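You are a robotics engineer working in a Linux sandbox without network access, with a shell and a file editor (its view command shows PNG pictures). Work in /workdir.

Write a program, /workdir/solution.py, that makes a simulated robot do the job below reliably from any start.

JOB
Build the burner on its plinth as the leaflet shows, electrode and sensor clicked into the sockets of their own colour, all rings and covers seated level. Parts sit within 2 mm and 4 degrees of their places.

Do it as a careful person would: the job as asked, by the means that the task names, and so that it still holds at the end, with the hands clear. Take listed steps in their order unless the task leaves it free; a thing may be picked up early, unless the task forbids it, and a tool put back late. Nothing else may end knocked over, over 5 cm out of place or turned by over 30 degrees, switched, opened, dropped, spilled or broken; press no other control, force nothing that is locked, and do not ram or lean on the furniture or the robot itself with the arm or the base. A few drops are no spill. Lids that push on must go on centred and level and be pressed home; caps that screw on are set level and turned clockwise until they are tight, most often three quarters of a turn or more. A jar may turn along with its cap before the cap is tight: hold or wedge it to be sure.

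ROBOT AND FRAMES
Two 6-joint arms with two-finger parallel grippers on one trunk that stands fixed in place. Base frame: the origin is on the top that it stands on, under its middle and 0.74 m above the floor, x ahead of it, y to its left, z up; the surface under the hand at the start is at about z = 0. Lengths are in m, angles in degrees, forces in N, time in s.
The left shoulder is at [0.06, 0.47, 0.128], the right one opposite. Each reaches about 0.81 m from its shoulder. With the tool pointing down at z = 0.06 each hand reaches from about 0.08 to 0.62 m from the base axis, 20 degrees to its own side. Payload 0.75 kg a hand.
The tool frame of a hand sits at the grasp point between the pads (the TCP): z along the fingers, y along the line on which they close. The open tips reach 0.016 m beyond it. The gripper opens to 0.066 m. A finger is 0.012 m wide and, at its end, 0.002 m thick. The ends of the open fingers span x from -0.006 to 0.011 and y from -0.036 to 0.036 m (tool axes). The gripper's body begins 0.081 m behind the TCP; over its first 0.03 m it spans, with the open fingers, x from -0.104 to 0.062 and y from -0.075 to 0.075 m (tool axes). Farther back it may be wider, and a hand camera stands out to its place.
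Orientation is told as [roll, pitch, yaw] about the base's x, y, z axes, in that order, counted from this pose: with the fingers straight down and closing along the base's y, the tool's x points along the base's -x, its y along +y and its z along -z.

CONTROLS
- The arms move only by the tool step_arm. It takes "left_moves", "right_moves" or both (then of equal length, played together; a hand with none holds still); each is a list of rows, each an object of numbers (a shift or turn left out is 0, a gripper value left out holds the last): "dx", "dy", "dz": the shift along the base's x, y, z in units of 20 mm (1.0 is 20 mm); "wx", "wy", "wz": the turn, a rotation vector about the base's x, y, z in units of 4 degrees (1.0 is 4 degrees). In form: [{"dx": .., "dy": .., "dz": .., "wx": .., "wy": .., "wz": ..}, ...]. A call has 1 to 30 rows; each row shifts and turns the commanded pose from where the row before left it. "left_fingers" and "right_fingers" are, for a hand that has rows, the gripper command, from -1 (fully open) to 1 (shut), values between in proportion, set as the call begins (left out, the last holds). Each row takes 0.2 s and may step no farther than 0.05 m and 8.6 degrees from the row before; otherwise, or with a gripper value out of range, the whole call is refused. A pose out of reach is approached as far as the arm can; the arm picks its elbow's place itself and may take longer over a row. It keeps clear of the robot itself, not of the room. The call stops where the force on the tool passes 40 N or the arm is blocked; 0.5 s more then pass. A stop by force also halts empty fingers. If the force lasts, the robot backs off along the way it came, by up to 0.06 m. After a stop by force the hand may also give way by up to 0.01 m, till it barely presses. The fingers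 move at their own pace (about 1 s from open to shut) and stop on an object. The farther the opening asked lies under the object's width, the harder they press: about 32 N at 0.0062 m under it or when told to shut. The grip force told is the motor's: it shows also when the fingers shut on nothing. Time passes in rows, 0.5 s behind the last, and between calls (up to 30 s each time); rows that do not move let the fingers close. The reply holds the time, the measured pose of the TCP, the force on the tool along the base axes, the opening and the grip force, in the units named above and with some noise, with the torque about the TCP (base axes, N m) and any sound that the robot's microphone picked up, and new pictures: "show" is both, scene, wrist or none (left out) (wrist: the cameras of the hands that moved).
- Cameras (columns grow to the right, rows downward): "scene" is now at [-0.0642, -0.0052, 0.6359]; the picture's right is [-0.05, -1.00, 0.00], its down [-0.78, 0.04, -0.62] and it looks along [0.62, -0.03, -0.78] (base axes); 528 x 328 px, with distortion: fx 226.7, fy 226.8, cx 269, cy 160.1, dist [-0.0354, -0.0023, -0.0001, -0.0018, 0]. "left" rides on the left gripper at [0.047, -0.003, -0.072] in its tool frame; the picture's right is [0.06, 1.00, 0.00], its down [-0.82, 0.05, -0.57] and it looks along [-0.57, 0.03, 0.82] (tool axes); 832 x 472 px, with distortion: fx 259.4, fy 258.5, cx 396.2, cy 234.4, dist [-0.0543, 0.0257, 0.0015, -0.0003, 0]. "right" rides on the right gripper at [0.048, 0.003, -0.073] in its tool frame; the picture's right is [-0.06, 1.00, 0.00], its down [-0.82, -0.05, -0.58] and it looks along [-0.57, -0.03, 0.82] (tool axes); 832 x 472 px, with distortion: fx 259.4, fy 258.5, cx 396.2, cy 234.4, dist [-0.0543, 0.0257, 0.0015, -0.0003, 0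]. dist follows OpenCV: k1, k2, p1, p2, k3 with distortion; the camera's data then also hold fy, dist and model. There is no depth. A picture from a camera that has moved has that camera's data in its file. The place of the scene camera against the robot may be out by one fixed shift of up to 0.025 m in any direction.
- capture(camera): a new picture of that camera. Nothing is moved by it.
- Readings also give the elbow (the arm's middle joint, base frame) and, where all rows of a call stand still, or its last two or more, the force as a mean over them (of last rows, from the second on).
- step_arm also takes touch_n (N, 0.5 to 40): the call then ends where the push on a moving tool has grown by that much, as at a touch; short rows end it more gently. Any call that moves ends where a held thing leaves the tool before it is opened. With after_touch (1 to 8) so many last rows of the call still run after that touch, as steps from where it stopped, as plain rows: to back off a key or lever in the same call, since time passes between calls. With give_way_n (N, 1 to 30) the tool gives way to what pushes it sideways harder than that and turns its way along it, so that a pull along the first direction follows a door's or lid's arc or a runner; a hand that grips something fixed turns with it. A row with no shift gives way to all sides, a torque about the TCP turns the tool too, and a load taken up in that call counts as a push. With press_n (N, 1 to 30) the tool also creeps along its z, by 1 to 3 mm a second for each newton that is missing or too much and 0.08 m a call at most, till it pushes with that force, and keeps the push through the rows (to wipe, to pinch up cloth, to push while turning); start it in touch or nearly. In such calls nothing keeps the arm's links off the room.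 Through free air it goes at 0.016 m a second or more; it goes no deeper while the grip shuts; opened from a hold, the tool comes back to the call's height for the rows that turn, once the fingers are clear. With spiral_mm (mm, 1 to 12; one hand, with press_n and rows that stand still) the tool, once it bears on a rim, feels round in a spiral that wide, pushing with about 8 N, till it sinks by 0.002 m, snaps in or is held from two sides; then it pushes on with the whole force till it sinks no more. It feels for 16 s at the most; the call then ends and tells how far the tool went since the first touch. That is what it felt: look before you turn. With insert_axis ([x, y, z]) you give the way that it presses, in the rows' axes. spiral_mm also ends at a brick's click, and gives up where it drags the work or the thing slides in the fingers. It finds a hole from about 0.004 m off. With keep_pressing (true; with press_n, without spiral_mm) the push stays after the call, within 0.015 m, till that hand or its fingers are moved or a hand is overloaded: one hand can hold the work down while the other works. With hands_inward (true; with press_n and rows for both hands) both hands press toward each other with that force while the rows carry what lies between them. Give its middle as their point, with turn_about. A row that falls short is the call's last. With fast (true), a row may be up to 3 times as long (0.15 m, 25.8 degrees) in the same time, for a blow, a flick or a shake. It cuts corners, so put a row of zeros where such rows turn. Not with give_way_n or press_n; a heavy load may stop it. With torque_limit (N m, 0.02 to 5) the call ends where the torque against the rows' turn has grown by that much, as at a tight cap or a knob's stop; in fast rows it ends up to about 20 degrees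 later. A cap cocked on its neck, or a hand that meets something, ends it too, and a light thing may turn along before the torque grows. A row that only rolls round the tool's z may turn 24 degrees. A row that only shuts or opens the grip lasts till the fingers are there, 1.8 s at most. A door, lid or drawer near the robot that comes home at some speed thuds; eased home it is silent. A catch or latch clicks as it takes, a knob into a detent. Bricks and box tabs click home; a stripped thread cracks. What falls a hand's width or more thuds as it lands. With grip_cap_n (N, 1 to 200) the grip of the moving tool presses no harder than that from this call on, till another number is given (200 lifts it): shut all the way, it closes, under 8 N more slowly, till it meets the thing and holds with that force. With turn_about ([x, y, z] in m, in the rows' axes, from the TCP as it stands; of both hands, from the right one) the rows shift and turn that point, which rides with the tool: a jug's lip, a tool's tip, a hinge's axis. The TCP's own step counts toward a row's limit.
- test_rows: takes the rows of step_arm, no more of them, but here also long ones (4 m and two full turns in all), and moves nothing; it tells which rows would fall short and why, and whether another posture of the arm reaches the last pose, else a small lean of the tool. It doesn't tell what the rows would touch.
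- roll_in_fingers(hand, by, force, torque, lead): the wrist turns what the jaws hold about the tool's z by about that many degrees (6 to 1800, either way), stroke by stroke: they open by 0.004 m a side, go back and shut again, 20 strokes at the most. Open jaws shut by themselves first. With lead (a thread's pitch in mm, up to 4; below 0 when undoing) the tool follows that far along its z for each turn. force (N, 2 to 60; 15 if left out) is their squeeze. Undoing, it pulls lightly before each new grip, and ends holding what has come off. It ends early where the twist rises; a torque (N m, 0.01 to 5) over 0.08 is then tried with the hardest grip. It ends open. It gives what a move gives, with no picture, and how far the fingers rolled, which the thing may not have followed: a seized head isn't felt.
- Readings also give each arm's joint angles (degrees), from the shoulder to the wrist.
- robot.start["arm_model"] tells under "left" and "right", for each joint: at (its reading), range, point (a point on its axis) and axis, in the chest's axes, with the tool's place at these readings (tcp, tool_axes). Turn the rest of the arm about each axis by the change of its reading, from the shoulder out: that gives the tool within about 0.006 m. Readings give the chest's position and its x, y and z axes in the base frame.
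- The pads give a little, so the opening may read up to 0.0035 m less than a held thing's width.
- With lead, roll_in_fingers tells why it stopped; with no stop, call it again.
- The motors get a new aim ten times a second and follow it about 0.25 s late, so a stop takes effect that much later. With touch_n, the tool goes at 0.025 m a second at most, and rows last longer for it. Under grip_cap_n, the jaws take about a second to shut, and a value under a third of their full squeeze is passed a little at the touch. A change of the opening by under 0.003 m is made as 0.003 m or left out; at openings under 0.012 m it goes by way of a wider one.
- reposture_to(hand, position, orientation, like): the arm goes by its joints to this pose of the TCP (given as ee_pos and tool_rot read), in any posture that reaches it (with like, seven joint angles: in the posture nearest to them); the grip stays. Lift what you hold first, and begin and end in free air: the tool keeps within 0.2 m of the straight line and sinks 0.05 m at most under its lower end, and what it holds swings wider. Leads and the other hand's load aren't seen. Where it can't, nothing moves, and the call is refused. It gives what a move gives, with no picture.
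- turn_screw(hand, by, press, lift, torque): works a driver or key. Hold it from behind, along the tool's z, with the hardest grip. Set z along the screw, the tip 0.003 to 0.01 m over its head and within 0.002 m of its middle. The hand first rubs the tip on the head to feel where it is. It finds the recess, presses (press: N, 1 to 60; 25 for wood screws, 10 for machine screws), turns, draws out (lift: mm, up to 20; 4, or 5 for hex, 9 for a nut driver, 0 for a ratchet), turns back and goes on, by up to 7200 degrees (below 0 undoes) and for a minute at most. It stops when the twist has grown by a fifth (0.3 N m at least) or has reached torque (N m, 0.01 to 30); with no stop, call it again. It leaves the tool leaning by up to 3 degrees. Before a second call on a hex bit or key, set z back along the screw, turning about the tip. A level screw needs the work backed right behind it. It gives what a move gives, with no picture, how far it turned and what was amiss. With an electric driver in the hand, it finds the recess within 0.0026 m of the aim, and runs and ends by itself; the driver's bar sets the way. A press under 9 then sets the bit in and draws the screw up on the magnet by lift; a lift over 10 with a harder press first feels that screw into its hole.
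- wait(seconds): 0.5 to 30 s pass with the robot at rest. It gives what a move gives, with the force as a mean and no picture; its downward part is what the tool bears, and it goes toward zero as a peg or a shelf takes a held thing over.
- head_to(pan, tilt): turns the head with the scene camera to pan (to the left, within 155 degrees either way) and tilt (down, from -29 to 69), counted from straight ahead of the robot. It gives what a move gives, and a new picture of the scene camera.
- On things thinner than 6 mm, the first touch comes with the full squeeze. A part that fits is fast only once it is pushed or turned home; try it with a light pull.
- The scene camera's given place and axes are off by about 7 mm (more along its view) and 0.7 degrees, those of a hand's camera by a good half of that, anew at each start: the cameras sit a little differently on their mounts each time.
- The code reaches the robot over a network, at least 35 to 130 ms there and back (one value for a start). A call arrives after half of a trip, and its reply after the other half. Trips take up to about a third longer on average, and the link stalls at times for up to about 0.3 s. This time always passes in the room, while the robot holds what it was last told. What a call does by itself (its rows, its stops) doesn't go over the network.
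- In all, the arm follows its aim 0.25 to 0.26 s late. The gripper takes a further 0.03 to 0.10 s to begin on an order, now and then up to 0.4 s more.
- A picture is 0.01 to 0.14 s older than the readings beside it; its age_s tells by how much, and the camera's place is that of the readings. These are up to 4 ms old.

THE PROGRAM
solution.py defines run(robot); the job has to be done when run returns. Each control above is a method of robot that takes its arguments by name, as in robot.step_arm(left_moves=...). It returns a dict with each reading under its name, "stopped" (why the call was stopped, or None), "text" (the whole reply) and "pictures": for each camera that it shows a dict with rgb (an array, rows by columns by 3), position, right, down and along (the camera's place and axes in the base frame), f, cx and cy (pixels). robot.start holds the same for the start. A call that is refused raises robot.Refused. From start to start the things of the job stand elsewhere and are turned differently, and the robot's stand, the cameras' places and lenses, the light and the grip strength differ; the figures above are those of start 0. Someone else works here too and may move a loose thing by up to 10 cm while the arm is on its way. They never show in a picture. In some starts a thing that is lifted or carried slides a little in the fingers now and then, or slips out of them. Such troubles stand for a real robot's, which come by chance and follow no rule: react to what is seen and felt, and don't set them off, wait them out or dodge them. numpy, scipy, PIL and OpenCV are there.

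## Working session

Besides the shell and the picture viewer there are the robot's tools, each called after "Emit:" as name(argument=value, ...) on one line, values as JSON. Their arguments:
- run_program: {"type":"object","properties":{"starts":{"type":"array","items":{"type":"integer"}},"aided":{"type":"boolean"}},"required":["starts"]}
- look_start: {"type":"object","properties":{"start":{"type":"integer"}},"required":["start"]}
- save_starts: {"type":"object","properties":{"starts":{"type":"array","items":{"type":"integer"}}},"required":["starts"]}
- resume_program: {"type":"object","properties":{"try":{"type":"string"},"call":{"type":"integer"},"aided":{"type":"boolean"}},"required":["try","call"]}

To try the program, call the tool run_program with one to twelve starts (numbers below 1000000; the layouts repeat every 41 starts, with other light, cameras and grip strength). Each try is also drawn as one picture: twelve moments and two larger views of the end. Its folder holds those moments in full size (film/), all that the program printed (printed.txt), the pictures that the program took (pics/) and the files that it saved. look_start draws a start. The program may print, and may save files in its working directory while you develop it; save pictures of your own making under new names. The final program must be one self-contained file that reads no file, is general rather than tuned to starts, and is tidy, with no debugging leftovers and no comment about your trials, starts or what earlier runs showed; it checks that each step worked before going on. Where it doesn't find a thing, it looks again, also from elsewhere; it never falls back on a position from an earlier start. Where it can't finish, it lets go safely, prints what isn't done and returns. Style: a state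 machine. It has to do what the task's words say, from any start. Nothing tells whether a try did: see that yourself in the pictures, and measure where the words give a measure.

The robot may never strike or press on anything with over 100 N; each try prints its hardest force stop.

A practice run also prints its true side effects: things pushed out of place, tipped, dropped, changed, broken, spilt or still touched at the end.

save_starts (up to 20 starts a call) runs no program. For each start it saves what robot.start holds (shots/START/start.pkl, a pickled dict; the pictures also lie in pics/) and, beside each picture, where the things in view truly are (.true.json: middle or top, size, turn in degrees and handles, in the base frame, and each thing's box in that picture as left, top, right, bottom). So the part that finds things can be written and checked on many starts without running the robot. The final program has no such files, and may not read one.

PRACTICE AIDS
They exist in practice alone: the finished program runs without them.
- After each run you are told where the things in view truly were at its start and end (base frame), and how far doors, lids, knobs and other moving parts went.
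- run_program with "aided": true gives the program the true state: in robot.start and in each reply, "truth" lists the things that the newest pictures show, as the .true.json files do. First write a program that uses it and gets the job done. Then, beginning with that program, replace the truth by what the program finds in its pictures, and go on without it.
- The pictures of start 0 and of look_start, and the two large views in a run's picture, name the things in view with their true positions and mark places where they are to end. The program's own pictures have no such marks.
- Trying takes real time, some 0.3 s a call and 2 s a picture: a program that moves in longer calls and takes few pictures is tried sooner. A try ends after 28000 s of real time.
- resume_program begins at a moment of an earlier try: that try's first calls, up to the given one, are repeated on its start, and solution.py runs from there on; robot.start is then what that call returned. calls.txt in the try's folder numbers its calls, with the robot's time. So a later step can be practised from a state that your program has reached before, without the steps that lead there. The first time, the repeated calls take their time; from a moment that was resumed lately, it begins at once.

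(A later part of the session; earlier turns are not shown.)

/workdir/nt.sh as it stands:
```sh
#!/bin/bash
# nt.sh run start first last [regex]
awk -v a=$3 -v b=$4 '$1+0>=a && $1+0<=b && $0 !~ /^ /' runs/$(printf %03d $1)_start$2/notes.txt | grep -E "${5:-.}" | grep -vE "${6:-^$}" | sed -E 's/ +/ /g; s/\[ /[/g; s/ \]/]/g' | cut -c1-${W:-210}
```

```bash
cd /workdir; export W=150; ./nt.sh 25 102 205 241 "reach|hover|plans|last|inspect [0-9]|swing"; echo; ./nt.sh 25 102 480 625 . "== |steer|plinth|swing|search"
```

```text
205 300.2 swing left [0. -0.3 -6.9][0.75 0.8 0.07] q [74. 27. 78. -9. 86. 9.]
206 301.0 inspect 0.38 [1. 0.28] [0.066 -1.639 -1.216] [0.221 0.098 0.013] 91.9
206 301.0 plans [(21.0, 'left', 60, 41), (24.3, 'left', 60, 41), (31.0, 'left', 55, 41), (38.3, 'left', 55, 41)]
208 306.6 swing left [-0.3 0.6 0.5][-0.04 0.46 -0.33] q [76. 43. 58. -15. 107. -11.]
211 310.1 last look 0.35 0.4 [0.95 0.28] [-0.1 3.5 -6.7][3.91 0.01 0.92]
218 317.6 hover 3.9 4 drag 1.95
218 317.6 reach [1.3 1.7 -3.9][0.54 0.32 -0.01]
225 325.5 hover 4.1 4 drag 2.0
225 325.5 reach [-1.2 0.6 -4.1][0.96 0.39 0.05]
232 333.1 hover 4.0 4 drag 2.0
232 333.1 reach [0.7 2.6 -4.][1.27 0.2 -0.13]
239 340.5 hover 4.1 4 drag 2.0
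239 340.5 reach [0.8 1.8 -4.1][1.36 0.27 0.13]

481 683.8 plans [(16.9, 'left', 60, 41), (17.8, 'left', 60, 41), (19.3, 'left', 55, 41), (19.5, 'left', 55, 41)]
484 715.3 allows left hand would fall short: row 13, 14, 15 (row 13: the arm would meet the robot's body; short by 0.009 m and 1.0 degrees; no clear p
490 722.4 inspect 0.37 [0.99 0.27] [-0.175 -1.651 -0.832] [0.221 0.098 0.013] 91.7
490 722.4 plans [(20.6, 'left', 60, 41), (22.9, 'left', 60, 41), (30.1, 'left', 55, 41), (36.6, 'left', 55, 41)]
495 732.3 last look 0.28 0.27 [0.92 0.3] [0.5 2.2 -4.5][-0.86 -0.01 -0.05]
502 738.9 hover 2.1 4 drag 0.64
502 738.9 reach [-1.3 -1.2 -2.1][0.31 0.05 -0.05]
504 741.8 hover -0.6 0 drag 0.64
504 741.8 reach [1.2 1. 0.6][0.2 -0.03 0.18]
505 742.8 grip 0 0.0253
508 746.9 hold 0.28 67 [-0.4 -0.2 -0.5][-0.06 1.88 0.1] slid 0.33 [0.1 -0.2 -1.3][-0.08 2.82 0.14]
508 746.9 seats [10.4 11.1 12.9]
511 752.9 hold 0.38 67 [-0.4 -0.2 -0.5][-0.02 0.87 0.03] slid 0.4 [-0.4 -0.3 -1.6][-0.02 -1.79 0.03]
514 757.2 hover 0.0 1 drag 1.29
516 758.8 hold 0.34 60 [-0.4 -0.1 -0.3][-0.01 1.7 0.01] slid 0.33 [0. -0.1 0.1][-0.07 5.2 0.13]
519 761.3 hold 0.3 53 [-0.5 0. -0.5][-0.02 1.22 0.04] slid 0.28 [-0.4 0. -1.9][-0.17 -2.22 0.28]
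521 763.3 hold 0.34 52 [-0.6 -0. -0.3][0.01 0.86 -0.01] slid 0.24 [-1.3 0.1 -1.7][-0.06 -5.18 0.09]
521 763.3 aligned [0.4 -0.1 17.1][-0.09 -0.57 -0.23]
523 766.4 sink [0.51, 0.16] [-4.3 4.5 9.6]
523 766.4 sunk [-0.9 -0.7 11.8][-0.01 0.47 0.19]
524 767.2 hold 0.36 50 [-0.4 0.1 -0.5][-0. 1.71 0.] slid 0.27 [-0.7 0.3 -2.6][-0.29 -3.63 0.48]
524 767.2 in [-0.6 -0.6 12.1][0.64 0.22 0.3]
528 770.4 stir 4 0.45
530 772.4 sink [0.29, 0.13] [0. -1.9 7.5]
530 772.4 sunk [-2.8 -4.3 9.7][-0.19 2.17 1.05]
531 773.1 hold 0.41 40 [-0.8 0. -0.3][-0.07 1.48 0.13] slid 0.38 [-2. 0.1 0.4][-0.06 -2.15 0.1]
531 773.1 in [-2.6 -5.1 9.7][-0.46 2.09 1.28]
534 775.6 stir 3 0.44
536 777.5 sink [0.22, 0.03] [-4.3 3.5 10.2]
536 777.5 sunk [-2.4 -5.4 6.8][-0.65 3.78 1.94]
537 778.3 hold 0.38 39 [-0.7 -0. -0.2][-0.06 1.43 0.12] slid 0.36 [-2. -0.1 0.7][0.06 -2. -0.1]
537 778.3 in [-2.9 -5.4 6.6][-0.66 3.8 1.7]
542 782.4 stir 5 0.37
543 783.4 sink [-0.03] [-4.9 9.6 13.6]
543 783.4 sunk [-3.1 -6.2 6.6][-0.98 5.27 2.35]
544 784.1 hold 0.41 38 [-0.8 0. -0.4][0.01 1.8 -0.02] slid 0.3 [-2.1 -0.2 0.6][0.13 -2.01 -0.22]
544 784.1 in [-3.2 -6.1 6.7][-0.6 5.37 2.13]
553 791.6 stir 9 0.45
556 795.3 hold 0.23 56 [0.2 -0. 0.1][-0.04 -0.16 0.06] slid 0.32 [2.3 0.1 -5.7][0.14 5.34 -0.27]
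556 795.3 SETBACK it does not go home
559 799.2 hover 0.2 1 drag 1.23
561 800.8 hold 0.54 53 [0. 0.2 -0.1][0.07 0.05 -0.15] slid 0.42 [-0.9 0.2 0.][0.04 -5.09 -0.09]
564 803.2 hold 0.55 52 [-0. 0.2 -0.1][0.05 0.07 -0.12] slid 0.41 [-0.3 0.3 0.8][0.16 1.14 -0.35]
564 803.2 aligned [0.6 -0.7 16.8][-0.73 -0.67 0.17]
568 808.5 sink [0.63, 0.45, 0.32, 0.11] [-3.2 1.1 7.4]
568 808.5 sunk [-0.7 -1. 4.3][-0.26 0.62 0.52]
569 809.3 hold 0.32 29 [-0. 0. -0.][-0.01 0.16 0.02] slid 0.37 [-3.9 0. 4.6][0.04 -5.13 -0.07]
569 809.3 in [-1.1 -1.6 3.7][-0.33 0.54 0.56]
572 811.8 heard ['heard: pop'] 1
572 811.8 stir 3 0.46
573 812.6 sink [0.13] [1.9 -0.8 5.1]
573 812.6 sunk [-1.5 -2.2 0.4][-0.54 1.87 1.2]
574 813.3 hold 0.63 17 [-0. 0. -0.1][0.04 0.07 -0.09] slid 0.64 [0.5 -0. -0.9][0.01 0.09 -0.02]
574 813.3 in [-0.4 -1.7 0.6][-0.58 2.13 0.96]
575 814.4 relaxed [-0.4 -1.6 0.8][-0.57 2.31 1.05] [3.1 -2.8 0.1]
576 815.9 heard ['heard: snap'] 2
576 815.9 grip 0.041 0.0413
576 815.9 let go [-0.5 -1.3 0.5][-0.45 2.24 1.02] [-1.4 0.8 -0.7]
584 827.7 verify 0.38 [0.68 0.17] [1.7 0.4 1.9][-1.12 -14.6 0.02] level 0.11 [1.44 -0.084 1.885]
584 827.7 SETBACK it does not sit well
584 827.7 plans [(2.8, 'right', 12, 41), (2.9, 'right', 18, 41), (2.9, 'right', 6, 41), (2.9, 'left', 12, 41)]
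592 844.0 last look 0.57 0.55 [0.58 0.17] [-0.2 -0.2 3.2][-1.68 -2.65 -0.48]
595 847.2 hover -0.2 1 drag 1.36
595 847.2 reach [1.2 0.8 0.2][0.07 -0.07 -0.09]
596 848.2 grip 0 0.0258
599 851.9 hold 0.39 81 [-0.6 0.1 -0.6][0.68 -1.03 -0.13] slid 0.37 [-1.3 0.2 0.2][0.44 -1.54 -0.08]
599 851.9 seats [0.4 0.5 0.5]
602 857.6 hold 0.34 81 [-0.8 0.1 -0.6][0.65 -1.5 -0.12] slid 0.39 [-2.1 0. 0.3][0.57 -2.92 -0.11]
605 862.5 hover -1.8 1 drag 1.07
607 864.0 hold 0.35 81 [-0.6 0. -0.6][0.74 -1.12 -0.14] slid 0.37 [-1.2 -0. -0.5][0.74 -2.07 -0.15]
611 867.3 hold 0.35 81 [-0.8 0. -0.4][0.74 -1.18 -0.14] slid 0.39 [-1.3 0. -0.4][0.72 -2.16 -0.14]
611 867.3 aligned [0.4 1.6 16.6][0.79 -0.6 0.11]
613 870.6 sink [0.66, 0.09] [-2.5 -3.8 5.3]
613 870.6 sunk [-0.1 0.7 8.6][0.31 -0.13 0.18]
614 871.4 hold 0.38 73 [-0.5 0.1 -0.7][0.6 -1.09 -0.12] slid 0.39 [-1.3 0. -0.5][0.59 -2.23 -0.12]
614 871.4 in [-0.4 0.6 8.9][0.33 0.01 0.1]
615 872.4 stir 1 0.53
616 873.3 sink [0.33] [-6. -8.8 0.3]
616 873.3 sunk [-0.5 1.1 -0.4][0.16 0.32 0.04]
617 874.1 hold 0.54 56 [-0.5 0.1 -0.8][0.65 -1. -0.13] slid 0.53 [-1.2 0.1 -0.6][0.61 -2.07 -0.12]
617 874.1 in [-0.4 1.1 -0.3][0.17 0.36 0.04]
618 875.2 relaxed [-0.3 1.2 -0.4][0.34 0.21 0.04] [9.3 13.8 6.]
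619 876.2 grip 0.041 0.0407
619 876.2 let go [-0.1 0.6 -0.4][0.16 0.04 0.07] [4.3 5.2 -1.]
```

```bash
cd /workdir; ls; wc -l src/*.py; cat build.py
```

```text
an1.py
an2.py
an3.py
an4.py
an5.py
an6.py
an7.py
an8.py
an9.py
armx.py
ba.py
base.py
build.py
c_parts_old.py
cal
cal35.pkl
dv.py
ed.py
ex1.py
ex10.py
ex11.py
ex12.py
ex13.py
ex14.py
ex2.py
ex3.py
ex4.py
ex5.py
ex6.py
ex7.py
ex8.py
ex9.py
fing.pkl
g_c.py
g_f.py
g_f2.py
g_p.py
g_pl.py
g_pl2.py
geo.py
harness.py
hv.py
kin.py
lg.py
mon.txt
mont.py
nt.sh
o1.txt
o2.txt
p1.py
p2.py
p3.py
p4.py
p5.py
p6.py
p7.py
p8.py
pics
pl.pkl
pl2.pkl
plot.py
replay.py
runs
sh.py
shots
snaps
solution.py
src
src_v15
src_v18
src_v20
src_v23
src_v25
st.py
st2.py
st3.py
start0
survey.py
t1.py
t10.py
t11.py
t12.py
t13.py
t14.py
t15.py
t16.py
t17.py
t18.py
t19.py
t2.py
t20.py
t21.py
t22.py
t23.py
t24.py
t25.py
t26.py
t27.py
t28.py
t29.py
t3.py
t30.py
t31.py
t32.py
t33.py
t34.py
t35.py
t36.py
t37.py
t38.py
t4.py
t5.py
t6.py
t7.py
t8.py
t9.py
tile.py
v
   90 src/a_math.py
   94 src/b_shape.py
   58 src/c_parts.py
  265 src/d_view.py
  321 src/e_arm.py
  173 src/f_bench.py
  105 src/g_part.py
  165 src/h_table.py
  105 src/i_plan.py
  401 src/j_job.py
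 1777 total
# build.py dev [extra.py] [run call] | final
import sys,glob,re
src=''.join(open(f).read() for f in sorted(glob.glob('/workdir/src/*.py')))
if sys.argv[1]=='final':
    src=''.join(l for l in src.splitlines(True) if not l.strip().startswith('trace'))
    assert 'trace' not in src
else:
    a=sys.argv[2:]
    if a and a[0].endswith('.py'): src+='\n'+open(a.pop(0)).read()
    src+='\nRESUME = %r\n'%((glob.glob(f'/workdir/runs/{a[0]}*')[0]+'/log.pkl',int(a[1])) if a else None,)
    src+=open('/workdir/harness.py').read()
compile(src,'solution.py','exec');open('/workdir/solution.py','w').write(src);print(len(src.splitlines()),'lines')
```

```bash
cd /workdir; cat src/j_job.py
```

```text
# ---------------------------------------------------------------- the job

class Hold:
    """A part in a hand: its frame in the tool's, as last measured, and as it was taken or has slid since."""

    def __init__(self, arm, part, grip):
        self.arm, self.part, self.taken_from = arm, part, part.frame
        pad = pose(PAD)
        miss = gap(inverse(arm.tool()) @ part.frame @ grip @ pad, pad)
        not_centred_by_fingers = miss * (1, 0, 1, 0, 1, 0)
        frame = nudged(pad, not_centred_by_fingers) @ inverse(grip @ pad)
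        middle = carry(frame, UP * part.grip_point[2]) - PAD
        swung_into_line = turn(UP * middle[0] / middle[1]) if part.by_wall else None
        self.frame = self.gripped = pose(PAD, swung_into_line) @ pose(-PAD) @ frame

    def holds(self):
        return -4 * MM < self.arm.opening - self.part.width < 3 * MM

    def check(self):
        if not self.holds():
            raise Trouble('it is not between the fingers')

    def place(self):
        return self.arm.tool() @ self.frame

    def tool_for(self, frame):
        return frame @ inverse(self.frame)

    def slips(self):
        """The frames that it may have come to by sliding, swivelling, tipping or swinging between the fingers."""
        closing, down = np.array([0.0, 1, 0]), -UP @ self.arm.tool()[:3, :3]
        across = np.cross(closing, down)
        tips, swings, offsets = (range(-8, 9, 2), range(-4, 5, 2), [0]) if self.part.by_wall else ([0], [0], range(-3, 4))
        turns = np.array(list(itertools.product(tips, range(-15, 16, 3), swings))) @ (across, closing, down) * DEG
        shifts = np.array(list(itertools.product(offsets, range(-5, 11)))) @ (across, down) * MM
        return around(pose(PAD), shifts, turns) @ pose(-PAD) @ self.gripped

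    def measure(self, view):
        """Measure how it sits in the fingers."""
        self.check()
        views, shape = [view.seen_from(self.arm.tool(view.joints))], self.part.shape
        spread = np.array((0.6, 0.6, 0.6, 2, 2, 2) if self.part.by_wall else (0.6, 0.3, 0.6, 0.7, 2, 0.7)) * np.repeat((MM, DEG), 3)
        seen, slid = fit(shape, self.gripped, views, spread), best_fit(shape, self.slips(), views, spread, 5)
        trace('hold', round(seen.match, 2), seen.count, fmt(gap(seen.frame, self.gripped)), 'slid', round(slid.match, 2), fmt(gap(slid.frame, self.gripped)))
        if slid.match > seen.match + 0.08:
            seen, self.gripped = slid, slid.frame
        self.frame = seen.frame
        trace_draw(views, shape, seen.frame)


class Job:
    """The state machine: each state is a method that returns the next one, or raises Trouble."""

    MOST_SETBACKS = 10
    MARGINS = (12 * MM, 0.0)

    def __init__(self, robot):
        self.robot = robot
        self.bench = Bench(robot)
        self.table = Table(self.bench)
        self.calibrated = False
        self.part = self.arm = self.hold = None
        self.plinth = self.seat = None
        self.setbacks = 0

    def run(self):
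        state = self.calibrate
        while state:
            trace('==', state.__name__, self.part and self.part.name)
            try:
                state = state()
            except (Trouble, self.robot.Refused) as trouble:
                following = self.once_more(trouble, self.survey if self.calibrated else self.calibrate)
                state = {self.give_up: self.finish, self.finish: None}.get(state, following)
        missing = [part.name for part in self.table.parts if not part.placed]
        if self.bench.ear.latched < len(SOCKETS):
            missing.append('latching both pins')
        print('Not done: ' + ', '.join(missing) if missing else 'The burner is built.')

    def once_more(self, trouble, state):
        """Count a setback, and go on with that state unless there have been too many."""
        trace('SETBACK', trouble)
        print(f'{self.part.name if self.part else "setting up"}: {trouble}')
        self.setbacks += 1
        return state if self.setbacks <= self.MOST_SETBACKS else self.give_up

    # ---- finding things

    def calibrate(self):
        self.bench.calibrate()
        self.table.assign_sockets()
        self.calibrated = True
        return self.survey

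    def survey(self):
        """Find the plinth and, unless a part is in hand, all that is still loose."""
        bench, table = self.bench, self.table
        if self.hold and not self.hold.holds():
            self.hold = None
        if self.hold and bench.ear.latched > len(table.set_pins()):
            return self.release
        views = []
        for arm in sorted(bench.arms, key=lambda arm: arm is not self.arm):
            bench.park(arm)
        for arm in bench.arms:
            if not (self.hold and arm is self.arm):
                views += bench.survey(arm, 0.03 * (self.setbacks % 3 - (self.setbacks > 0)))
        table.find_plinth(views)
        if self.hold:
            return self.bring
        table.find_fixtures(views)
        table.search_all(views)
        return self.choose

    def choose(self):
        self.plinth = self.bench.plinth
        if self.bench.ear.latched < len(self.table.set_pins()):
            return self.latch
        part = self.part = self.table.next_part()
        if part is None:
            return self.finish
        if part.frame is None:
            part.not_at.clear()
            raise Trouble('it was not found')
        self.arm = plan_grasps(self.table, part)[0][0]
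        self.seat = pose(part.seat)
        on_seat = np.linalg.norm(self.offset(part.frame)[:3]) < 4 * MM
        return self.verify if on_seat else self.inspect

    def inspect(self):
        """Measure from close by how the part lies."""
        part, table = self.part, self.table
        place = part.middle()
        part.not_at.append(place)
        views = table.cluttered(self.bench.look_round(self.arm, place))
        seen = part.examine(place, table.floors(part, place), views, 9 * MM)
        trace('inspect', round(seen.match, 2), seen.tint, (part.middle(seen.frame) - place) / MM, seen.frame[:3, 3], round(tilt_of(seen.frame) / DEG, 1))
        trace_draw(views, part.shape, seen.frame)
        if seen.match < part.least_match - 0.01 * self.setbacks:
            raise Trouble('it is not where it was seen')
        part.frame = seen.frame
        part.not_at.pop()
        return self.grasp

    # ---- taking a part

    def pick_grasp(self, part, plans):
        """The best of the plans that the robot can get to, trying one arm before the other."""
        for arm, margin in itertools.product(sorted(self.bench.arms, key=lambda arm: arm is not plans[0][0]), self.MARGINS):
            for _, grip, opening in [plan for plan in plans if plan[0] is arm][:25]:
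                self.bench.make_way(arm)
                goal = part.frame @ grip
                above = part.backed_off(goal)
                if arm.allows(shifted(above, UP * 0.04), above, goal, margin=margin):
                    self.arm = arm
                    return arm, grip, opening
        raise Trouble('it is out of reach')

    def grasp(self):
        part = self.part
        arm, grip, opening = self.pick_grasp(part, plan_grasps(self.table, part))
        above = part.backed_off(part.frame @ grip)
        arm.swing(shifted(above, UP * 0.04), **arm.fingers(opening))
        views = [arm.look()]
        arm.glide(above, 6 * MM)
        views = self.table.cluttered(views + [arm.look()])
        seen = fit(part.shape, part.settle(part.shape, part.frame, views, DEG).frame, views, [MM] * 3 + [DEG] * 3, FINE)
        last = fit(part.shape, seen.frame, views[1:], [0.3 * MM] * 3 + [0.3 * DEG] * 3, FINE)
        trace('last look', round(seen.match, 2), round(last.match, 2), np.round(tint_of(part.round_shape, seen.frame, views), 2), fmt(gap(seen.frame, part.frame)))
        trace_draw(views, part.shape, seen.frame)
        if seen.match < 0.22 or last.match < 0.15:
            raise Trouble('it was moved')
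        part.frame = seen.frame
        self.reach_round(part.frame @ grip, part.backed_off(part.frame @ grip))
        hold = Hold(arm, part, grip)
        arm.grip(0)
        if not hold.holds():
            arm.grip(opening)
            arm.glide(above)
            hold.check()
        self.hold, part.carried = hold, True
        return self.lift

    def reach_round(self, goal, above):
        """Bring the open fingers down round the part; if they end too far off, draw back and aim anew."""
        arm, miss = self.arm, np.zeros(3)
        for _ in range(4):
            arm.glide(shifted(above, miss), 6 * MM)
            arm.glide(shifted(goal, miss + UP * MM), 5 * MM)
            if arm.tool()[2, 3] < goal[2, 3] + 6 * MM:
                arm.hover(np.eye(4), goal[2, 3])
            error = gap(goal, arm.tool())
            trace('reach', fmt(error))
            if np.linalg.norm(error[:2]) < 2 * MM and abs(error[2]) < 1.8 * MM:
                return
            miss = miss + 0.7 * error[:3].clip(-3 * MM, 3 * MM)
        arm.glide(above, 6 * MM)
        raise Trouble('the fingers do not get round it')

    def lift(self):
        arm = self.arm
        start = arm.tool()
        arm.glide(shifted(start, UP * 0.015), 4 * MM, in_touch=True)
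        self.hold.check()
        arm.glide(shifted(start, UP * (self.table.travel_height() - self.part.frame[2, 3])))
        self.hold.measure(arm.look())
        return self.bring

    # ---- setting it in its place

    def target(self, height):
        """The part's pose straight over its seat, with its foot at that height."""
        return self.plinth @ shifted(self.seat, UP * (height - self.seat[2, 3]))

    def offset(self, frame):
        """A pose of the part against its seat, in the plinth's axes."""
        return gap(inverse(self.plinth) @ frame, self.seat)

    def measure_plinth(self, views, place):
        """Measure the plinth in these pictures, in which the part is at that place."""
        views = [view.behind((self.part.shape, place), (self.table.burner(), self.plinth)) for view in views]
        seen = best_fit(self.table.core(), around(self.plinth, grid(5 * MM, MM)), views, [3 * MM, 3 * MM, MM] + [0.5 * DEG] * 3, 2)
        trace('plinth', round(seen.match, 2), seen.count, fmt(gap(seen.frame, self.plinth)))
        trace_draw(views, self.table.core(), seen.frame, self.seat[:3, 3])
        if seen.match < 0.25:
            raise Trouble('the plinth was moved')
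        self.plinth = seen.frame
        self.bench.plinth = level_pose(*seen.frame[:2, 3], 0, yaw_of(seen.frame))

    def look_at_both(self):
        view = self.arm.look()
        self.hold.measure(view.behind((self.table.burner(), self.plinth)))
        self.measure_plinth([view], self.hold.place())

    def bring(self):
        arm, part, hold = self.arm, self.part, self.hold
        self.bench.make_way(arm)
        self.plinth = self.bench.plinth
        for margin, self.seat in itertools.product(self.MARGINS, plan_seats(self.table, part, arm, hold.frame)[:60:3]):
            above = hold.tool_for(self.target(self.table.travel_height()))
            if arm.allows(above, hold.tool_for(self.target(part.seat[2])), margin=margin):
                arm.swing(above)
                part.maybe_on_seat = True
                self.look_at_both()
                return self.align
        raise Trouble('its place is out of reach')

    def steer(self, height):
        self.arm.steer(self.target(height), self.hold.frame, (1.2 if self.part.shape is HEAD else 6) * DEG)

    def align(self):
        """Come down to just over the part's place, and centre it there."""
        arm, part, hold = self.arm, self.part, self.hold
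        entering = arm.solve(hold.tool_for(self.target(part.entry)), arm.joints)[0]
        for height in (30 * MM, 17 * MM):
            arm.glide(arm.tool(arm.dipped(hold.frame, part.clear + height, entering)), 6 * MM)
        arm.hover(hold.frame, self.target(part.clear + 6 * MM)[2, 3])
        arm.ease_shoulder()
        self.look_at_both()
        for _ in range(2):
            self.steer(part.entry)
            expected = self.offset(hold.place())
            self.look_at_both()
            if np.linalg.norm((self.offset(hold.place()) - expected)[:2]) < 0.6 * MM:
                break
        trace('aligned', fmt(self.offset(hold.place())))
        return self.insert

    def insert(self):
        """Lower the part onto its seat, stirring it where it hangs on the way."""
        arm, part, hold = self.arm, self.part, self.hold
        if part.shape is HEAD:
            arm.dip(hold.frame, self.target(part.entry - 4 * MM)[2, 3])
            trace('dipped', fmt(self.offset(hold.place())), arm.force)
            arm.glide(hold.tool_for(self.target(part.seat[2])), 2 * MM, in_touch=True)
        gave_way = True
        for _ in range(4):
            arm.sink(hold.frame, self.target(part.seat[2] - 3 * MM)[2, 3])
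            trace('sunk', fmt(self.offset(hold.place())))
            if part.shape is not PIN:
                self.look_at_both()
                trace('in', fmt(self.offset(hold.place())))
            if part.is_down(self.offset(hold.place()), 0.8 * MM):
                return self.centre
            if not gave_way:
                break
            gave_way = arm.stir()
        return self.withdraw

    def centre(self):
        """Centre a ring or a cover within its play."""
        offset = self.offset(self.hold.place())
        if self.part.loose and np.hypot(*offset[:2]) > 0.8 * MM:
            self.arm.ease_shoulder()
            self.steer(self.part.seat[2] + offset[2])
        return self.release

    def withdraw(self):
        """The part did not go home: lift it off for another try."""
        arm = self.arm
        arm.relax()
        arm.glide(shifted(arm.tool(), UP * (self.part.clear + 0.02 - self.hold.place()[2, 3])), 4 * MM, in_touch=True)
        self.look_at_both()
        return self.once_more('it does not go home', self.align)

    def let_go(self):
        arm = self.arm
        arm.relax()
        trace('relaxed', fmt(self.offset(self.hold.place())), arm.force)
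        arm.grip(Room(self.table, self.part).openings(arm.tool()[None], self.part.width)[0][0])
        trace('let go', fmt(self.offset(self.hold.place())), arm.force)
        self.hold = None
        arm.rise(8 * MM)
        arm.glide(self.part.backed_off(arm.tool()), 6 * MM)

    def release(self):
        self.let_go()
        return self.verify

    def verify(self):
        """Measure where the part has come to sit; if that is not good enough, it is taken again."""
        part, seat = self.part, self.plinth @ self.seat
        views = self.bench.look_round(self.arm, part.middle(seat))
        self.measure_plinth(views, seat)
        views = [view.behind((self.table.burner(), self.plinth)) for view in views]
        jolts = around(self.plinth @ self.seat, grid(3 * MM, 1.5 * MM, 3 * MM, 1.5 * MM), grid(6 * DEG, 3 * DEG))
        seen = part.confirm(best_fit(part.shape, jolts, views, [2 * MM] * 3 + [3 * DEG] * 3).frame, views, [MM] * 3 + [DEG] * 3, FINE)
        offset = self.offset(seen.frame)
        level = fit(part.shape, self.plinth @ shifted(self.seat, offset[:3]), views, [MM] * 3 + [0.2 * DEG] * 3)
        aside = np.hypot(*self.offset(level.frame)[:2])
        trace('verify', round(seen.match, 2), seen.tint, fmt(offset), 'level', round(level.match, 2), self.offset(level.frame)[:3] / MM)
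        trace_draw(views, part.shape, seen.frame)
        part.frame = seen.frame
        if seen.match < 0.25:
            part.maybe_on_seat = False
            raise Trouble('it is not on its seat')
        if part.shape is not PIN and not (part.is_down(offset) and aside < (1.5 + 0.1 * self.setbacks) * MM):
            return self.once_more('it does not sit well', self.grasp)
        part.placed = True
        if part.shape is not PIN:
            self.setbacks = 0
        return self.choose

    def latch(self):
        """Press the pins in the sockets, the newest first, till all are heard to be latched."""
        pins = self.table.set_pins()
        for pin in reversed(pins):
            if self.bench.ear.latched < len(pins):
                self.click(pin)
        if self.bench.ear.latched >= len(pins):
            self.setbacks = 0
            return self.choose
        if self.part is not pins[-1]:
            raise Trouble('a pin has come unlatched')
        self.part.placed = False
        return self.once_more('it does not click', self.inspect)

    def click(self, pin):
        """Take a pin by its tip, bear on its shoulder and press till its latch is heard."""
        ear, latched = self.bench.ear, self.bench.ear.latched
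        pin.frame = self.plinth @ pose(pin.seat + UP * 1.3 * MM)
        arm, grip, opening = self.pick_grasp(pin, plan_presses(self.table, pin))
        goal = pin.frame @ grip
        arm.swing(shifted(goal, UP * 0.04), **arm.fingers(opening))
        self.reach_round(goal, shifted(goal, UP * 0.02))
        arm.ease_shoulder()
        arm.steer(goal, np.eye(4), 6 * DEG)
        arm.grip(0)
        for _ in range(12):
            if ear.latched > latched or arm.force[2] > 30:
                break
            arm.press(3.5)
            trace('pressed', fmt(gap(arm.tool(), goal)), arm.force)
        arm.relax()
        arm.grip(opening)
        arm.rise(0.02)

    # ---- ending

    def give_up(self):
        """Put a part that is still in hand back where it was taken."""
        arm, hold = self.arm, self.hold
        if hold and hold.holds():
            self.bench.park(arm)
            for height in (self.table.travel_height(), 0.04, 0.025):
                arm.swing(hold.tool_for(shifted(hold.taken_from, UP * height)))
            arm.hover(hold.frame, hold.taken_from[2, 3] + 0.015)
            arm.steer(shifted(hold.taken_from, UP * 5 * MM), hold.frame, 6 * DEG)
            arm.dip(hold.frame, hold.taken_from[2, 3] - 2 * MM)
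            self.let_go()
        return self.finish

    def finish(self):
        for arm in sorted(self.bench.arms, key=lambda arm: arm is not self.arm):
            self.bench.park(arm)


def run(robot):
    Job(robot).run()
```

```bash
cd /workdir; cat src/a_math.py src/b_shape.py src/c_parts.py
```

```text
import collections
import copy
import functools
import itertools
import re

import cv2
import numpy as np
from scipy.linalg import eigh
from scipy.optimize import least_squares
from scipy.spatial.transform import Rotation

MM = 0.001
DEG = np.pi / 180
UP = np.array([0.0, 0.0, 1.0])
FINGERS_DOWN = np.diag([-1.0, 1.0, -1.0])


# ---------------------------------------------------------------- rigid motions

def turn(vector):
    return cv2.Rodrigues(np.asarray(vector, float))[0]


def turn_vector(matrix):
    return Rotation.from_matrix(matrix).as_rotvec()


def pose(place=(0, 0, 0), axes=None):
    result = np.eye(4)
    result[:3, 3] = place
    if axes is not None:
        result[:3, :3] = axes
    return result


def level_pose(x, y, z, yaw=0.0):
    return pose((x, y, z), turn(UP * yaw))


def hand_pose(place, yaw, pitch=0.0):
    return pose(place, turn(UP * yaw) @ turn([0, pitch, 0]) @ FINGERS_DOWN)


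def inverse(frame):
    return pose(-frame[:3, :3].T @ frame[:3, 3], frame[:3, :3].T)


def carry(frame, points):
    return np.asarray(points, float) @ frame[:3, :3].T + frame[:3, 3]


def nudged(frame, step):
    """The frame shifted by step[:3] and turned about its origin by step[3:], both in the outer axes."""
    return pose(frame[:3, 3] + step[:3], turn(step[3:]) @ frame[:3, :3])


def shifted(frame, shift):
    return pose(frame[:3, 3] + shift, frame[:3, :3])


def gap(goal, frame):
    """The step for which nudged(frame, step) is the goal; also for stacks of frames."""
    turned = turn_vector(goal[..., :3, :3] @ np.swapaxes(frame[..., :3, :3], -1, -2))
    return np.concatenate([goal[..., :3, 3] - frame[..., :3, 3], turned], -1)


def cross_matrix(v):
    return np.array([[0, -v[2], v[1]], [v[2], 0, -v[0]], [-v[1], v[0], 0.0]])


def wrap(angle):
    return (angle + np.pi) % (2 * np.pi) - np.pi


def yaw_of(frame):
    return np.arctan2(frame[1, 0], frame[0, 0])


def tilt_of(frame):
    return np.arccos(np.clip(frame[2, 2], -1, 1))


def unit(v):
    return v / (np.linalg.norm(v, axis=-1, keepdims=True) + 1e-12)


def squared_up(columns):
    return Rotation.from_matrix(np.array(columns, float).T).as_matrix()


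# ---------------------------------------------------------------- shapes

class Shape:
    """Turned bodies and straight edges, given in mm in a thing's own frame (z up from its foot).

    A body is ((x, y), corners): the place of its axis and the (radius, height) corners of its section.
    A smooth shape shows no edges but its contour.
    """

    def __init__(self, bodies=(), lines=(), smooth=False):
        self.bodies, self.lines, self.smooth = list(bodies), list(lines), smooth
        points, tangents, faces = [], [], []
        for axis, corners in bodies:
            for (radius, height), following in zip(corners, corners[1:]):
                faces.append((*axis, radius, height, *following))
            for radius, height in set(corners):
                if radius > 0:
                    angle = np.linspace(0, 2 * np.pi, 14 + int(1.4 * radius), endpoint=False)
                    outward = np.c_[np.cos(angle), np.sin(angle), 0 * angle]
                    points.append(outward * radius + (*axis, height))
                    tangents.append(np.cross(UP, outward))
        for start, end in np.array(lines, float):
            count = max(6, int(np.linalg.norm(end - start) / 4))
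            points.append(start + np.outer((np.arange(count) + 0.5) / count, end - start))
            tangents.append(np.tile(unit(end - start), (count, 1)))
        self.points = np.vstack(points) * MM
        self.tangents = np.vstack(tangents)
        self.faces = np.array(faces, float).reshape(-1, 6) * MM
        self.height = self.points[:, 2].max()
        self.radius = np.hypot(*self.points[:, :2].T).max()

    def joined(self, other, place):
        """This shape with another one standing on it at that place (mm)."""
        bodies = [(np.add(axis, place[:2]), [(radius, height + place[2]) for radius, height in corners])
                  for axis, corners in other.bodies]
        return Shape(self.bodies + bodies, self.lines + [np.add(line, place) for line in other.lines])

    def skin(self):
        """Points about a millimetre apart all over the turned faces."""
        found = []
        for x, y, r0, z0, r1, z1 in self.faces:
            for share in np.linspace(0, 1, 3 + int(np.hypot(r1 - r0, z1 - z0) / MM))[1:-1]:
                radius, height = r0 + share * (r1 - r0), z0 + share * (z1 - z0)
                angle = np.linspace(0, 2 * np.pi, 4 + int(6 * radius / MM), endpoint=False)
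                found.append(np.c_[x + radius * np.cos(angle), y + radius * np.sin(angle), height + 0 * angle])
        return np.vstack(found)

    def flanks(self, eye):
        """Points along the contours of the outer walls, as seen from the eye."""
        found = [np.zeros((0, 3))]
        for x, y, radius, low, upper_radius, high in self.faces:
            distance = np.hypot(eye[0] - x, eye[1] - y)
            if radius == upper_radius and high - low > 4 * MM and distance > 1.2 * radius:
                heights = np.arange(low + MM, high - MM / 2, 1.5 * MM)
                for side in (-1, 1):
                    angle = np.arctan2(eye[1] - y, eye[0] - x) + side * np.arccos(radius / distance)
                    found.append(np.outer(heights, UP) + (x + radius * np.cos(angle), y + radius * np.sin(angle), 0))
        return np.vstack(found)

    def hides(self, points, eye):
        """Which of the points lie behind one of the faces, as seen from the eye."""
        way = unit(eye - points)
        x, y, r0, z0, r1, z1 = self.faces.T
        px, py, pz = points[:, :1] - x, points[:, 1:2] - y, points[:, 2:] - z0
        wx, wy, wz = way[:, :1], way[:, 1:2], way[:, 2:] + 1e-9
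        rise = np.where(z1 == z0, 1e-6, z1 - z0)
        slope = (r1 - r0) / rise
        radius, growth = r0 + slope * pz, slope * wz
        a = wx * wx + wy * wy - growth * growth
        b = px * wx + py * wy - radius * growth
        square = b * b - a * (px * px + py * py - radius * radius)
        hidden = np.zeros(len(points), bool)
        for sign in (-1, 1):
            distance = (sign * np.sqrt(np.abs(square)) - b) / a
            share = (pz + distance * wz) / rise
            hidden |= ((square > 0) & (distance > 0.5 * MM) & (share >= 0) & (share <= 1)).any(1)
        return hidden

    def outline(self, eye):
        """The edge points that can be seen from the eye, with their tangents."""
        flanks = self.flanks(eye)
        points = np.vstack([self.points, flanks])
        tangents = np.vstack([self.tangents, np.tile(UP, (len(flanks), 1))])
        shown = ~self.hides(points, eye)
        if self.smooth:
            shown &= ~self.hides(points, 2 * points - eye)
        return points[shown], tangents[shown]


def rectangle(half_x, half_y, height):
    corners = [(half_x * a, half_y * b, height) for a, b in ((1, 1), (-1, 1), (-1, -1), (1, -1))]
    return list(zip(corners, corners[1:] + corners[:1]))


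# ---------------------------------------------------------------- the burner and the fingers

SOCKETS = ((-32.55, 0), (0, 32.55))

PLINTH_RINGS = [((0, 0), [(58.8, 31), (58.8, 45), (51.5, 45), (50.1, 43.45), (50.1, 32)]),
                ((0, 0), [(17.8, 32), (17.8, 45), (12.35, 45), (11.2, 43.6), (11.2, 32)])]
PLINTH_SOCKETS = [(socket, [(7.45, 32), (7.45, 42.45), (2.75, 42.45), (0, 42.3)]) for socket in SOCKETS]
PLINTH = Shape(PLINTH_RINGS + PLINTH_SOCKETS, rectangle(92, 92, 30.8))
PLINTH_PLAIN = Shape(PLINTH_RINGS, rectangle(92, 92, 30.8))
PLINTH_AFAR = Shape(PLINTH_RINGS, rectangle(92, 92, 30.8) + rectangle(100, 100, 27))
PLINTH_KEYS = Shape(PLINTH_SOCKETS)
PLINTH_BLOCK = Shape(lines=rectangle(101, 101, 32))
HOLDER = Shape(lines=rectangle(50, 12.5, 23))
HOLDER_PLACES = ((30, 0, 13), (-30, 0, 13))
HOLDER_TOP = Shape([(place[:2], [(0, 22.5), (12.5, 22.5)]) for place in HOLDER_PLACES])

PIN = Shape([((0, 0), [(0, 0), (2.2, 0), (2.2, 10), (5.1, 10), (5.1, 32.7), (3, 37.9), (1.3, 37.9), (1.3, 45), (0, 45)])])
PIN_TIP = np.array([0, 0, 44.0]) * MM
TUBE = Shape([((0, 0), [(9.4, 0), (10.85, 0), (10.85, 10.5), (13.5, 10.5), (13.5, 31.6), (12.1, 34), (9.4, 34), (9.4, 0)])])
BRASS_RING = Shape([((0, 0), [(48.2, 1.3), (49.5, 0), (60, 0), (60, 12.6), (59, 14), (49.5, 14), (48.2, 12.7), (48.2, 1.3)])])
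BLACK_RING = Shape([((0, 0), [(42.75, 0), (46.4, 0), (46.4, 6), (62.5, 6), (62.5, 10), (60.15, 12.6), (42.75, 13), (42.75, 0)])])
CROWN = Shape([((0, 0), [(14.3, 0), (22, 0), (22, 17.5), (21.4, 19), (15.4, 19), (14.3, 17.5), (14.3, 0)])])
COVER = Shape([((0, 0), [(0, 0), (13.1, 0), (13.1, 6.3), (24.5, 6.3), (24.5, 12.6), (0, 15)])], smooth=True)

HEAD_RIM = ((0, 0), [(43.3, 0), (50, 0), (50, 6), (60, 6), (60, 16), (47, 16), (47, 20.9), (45.9, 22), (43.3, 22), (43.3, 0)])
HEAD_HUB = ((0, 0), [(14.2, 7), (20.6, 7), (20.6, 16.2), (15.25, 16.2), (14.2, 14.5), (14.2, 7)])
HEAD_EYELETS = [(socket, [(5.6, 8.9), (11.6, 8.9), (11.6, 14.9), (7.1, 14.9), (5.6, 13.25), (5.6, 8.9)]) for socket in SOCKETS]
HEAD_SPOKES = [[turn(UP * angle * DEG) @ (radius, side, 14.5) for radius in (22, 41)]
               for angle in (15, 135, 255, 315) for side in (-2.7, 2.7)]
HEAD = Shape([HEAD_RIM, HEAD_HUB] + HEAD_EYELETS, HEAD_SPOKES)
HEAD_ROUND = Shape([HEAD_RIM, HEAD_HUB])
HEAD_KEYS = Shape(HEAD_EYELETS, HEAD_SPOKES)

FINGER = np.array([(15.8, 17.6, -20.0), (8.6, 2.1, 16.0), (8.6, 0.2, 16.0), (-1.3, 0.2, 16.0), (-23.4, 6.3, -45.2)])
WIDEST = 0.066


def finger_corners(opening):
    """For both fingers the corners (mm, tool frame) of the contour that the hand's camera sees."""
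    return [(FINGER + (0, opening / MM / 2, 0)) * (1, side, 1) for side in (1, -1)]


def finger_shape(opening):
    return Shape(lines=[(corners[i], corners[i + 1]) for corners in finger_corners(opening) for i in (0, 2, 3)])


def hand_points(opening):
    """Points (tool frame) all round both fingers, and on the front of the gripper's body."""
    fingers = []
    for back in (0, 3, 6, 10, 15, 21, 28, 36, 48, 62):
        left, right = -1.3 - 0.37 * back, 8.6 + 0.2 * back
        for x in np.linspace(left, right, 4 + back // 8):
            for y in np.linspace(0.2 + 0.09 * back, 2.1 + 0.43 * back, 2 + back // 12):
                fingers += [(x, side * (opening / MM / 2 + y), 16 - back) for side in (1, -1)]
    body = itertools.product(np.linspace(-104, 62, 7), np.linspace(-75, 75, 7), [-76])
    return np.array(fingers) * MM, np.array(list(body) + [(65, 0, -62)]) * MM
```

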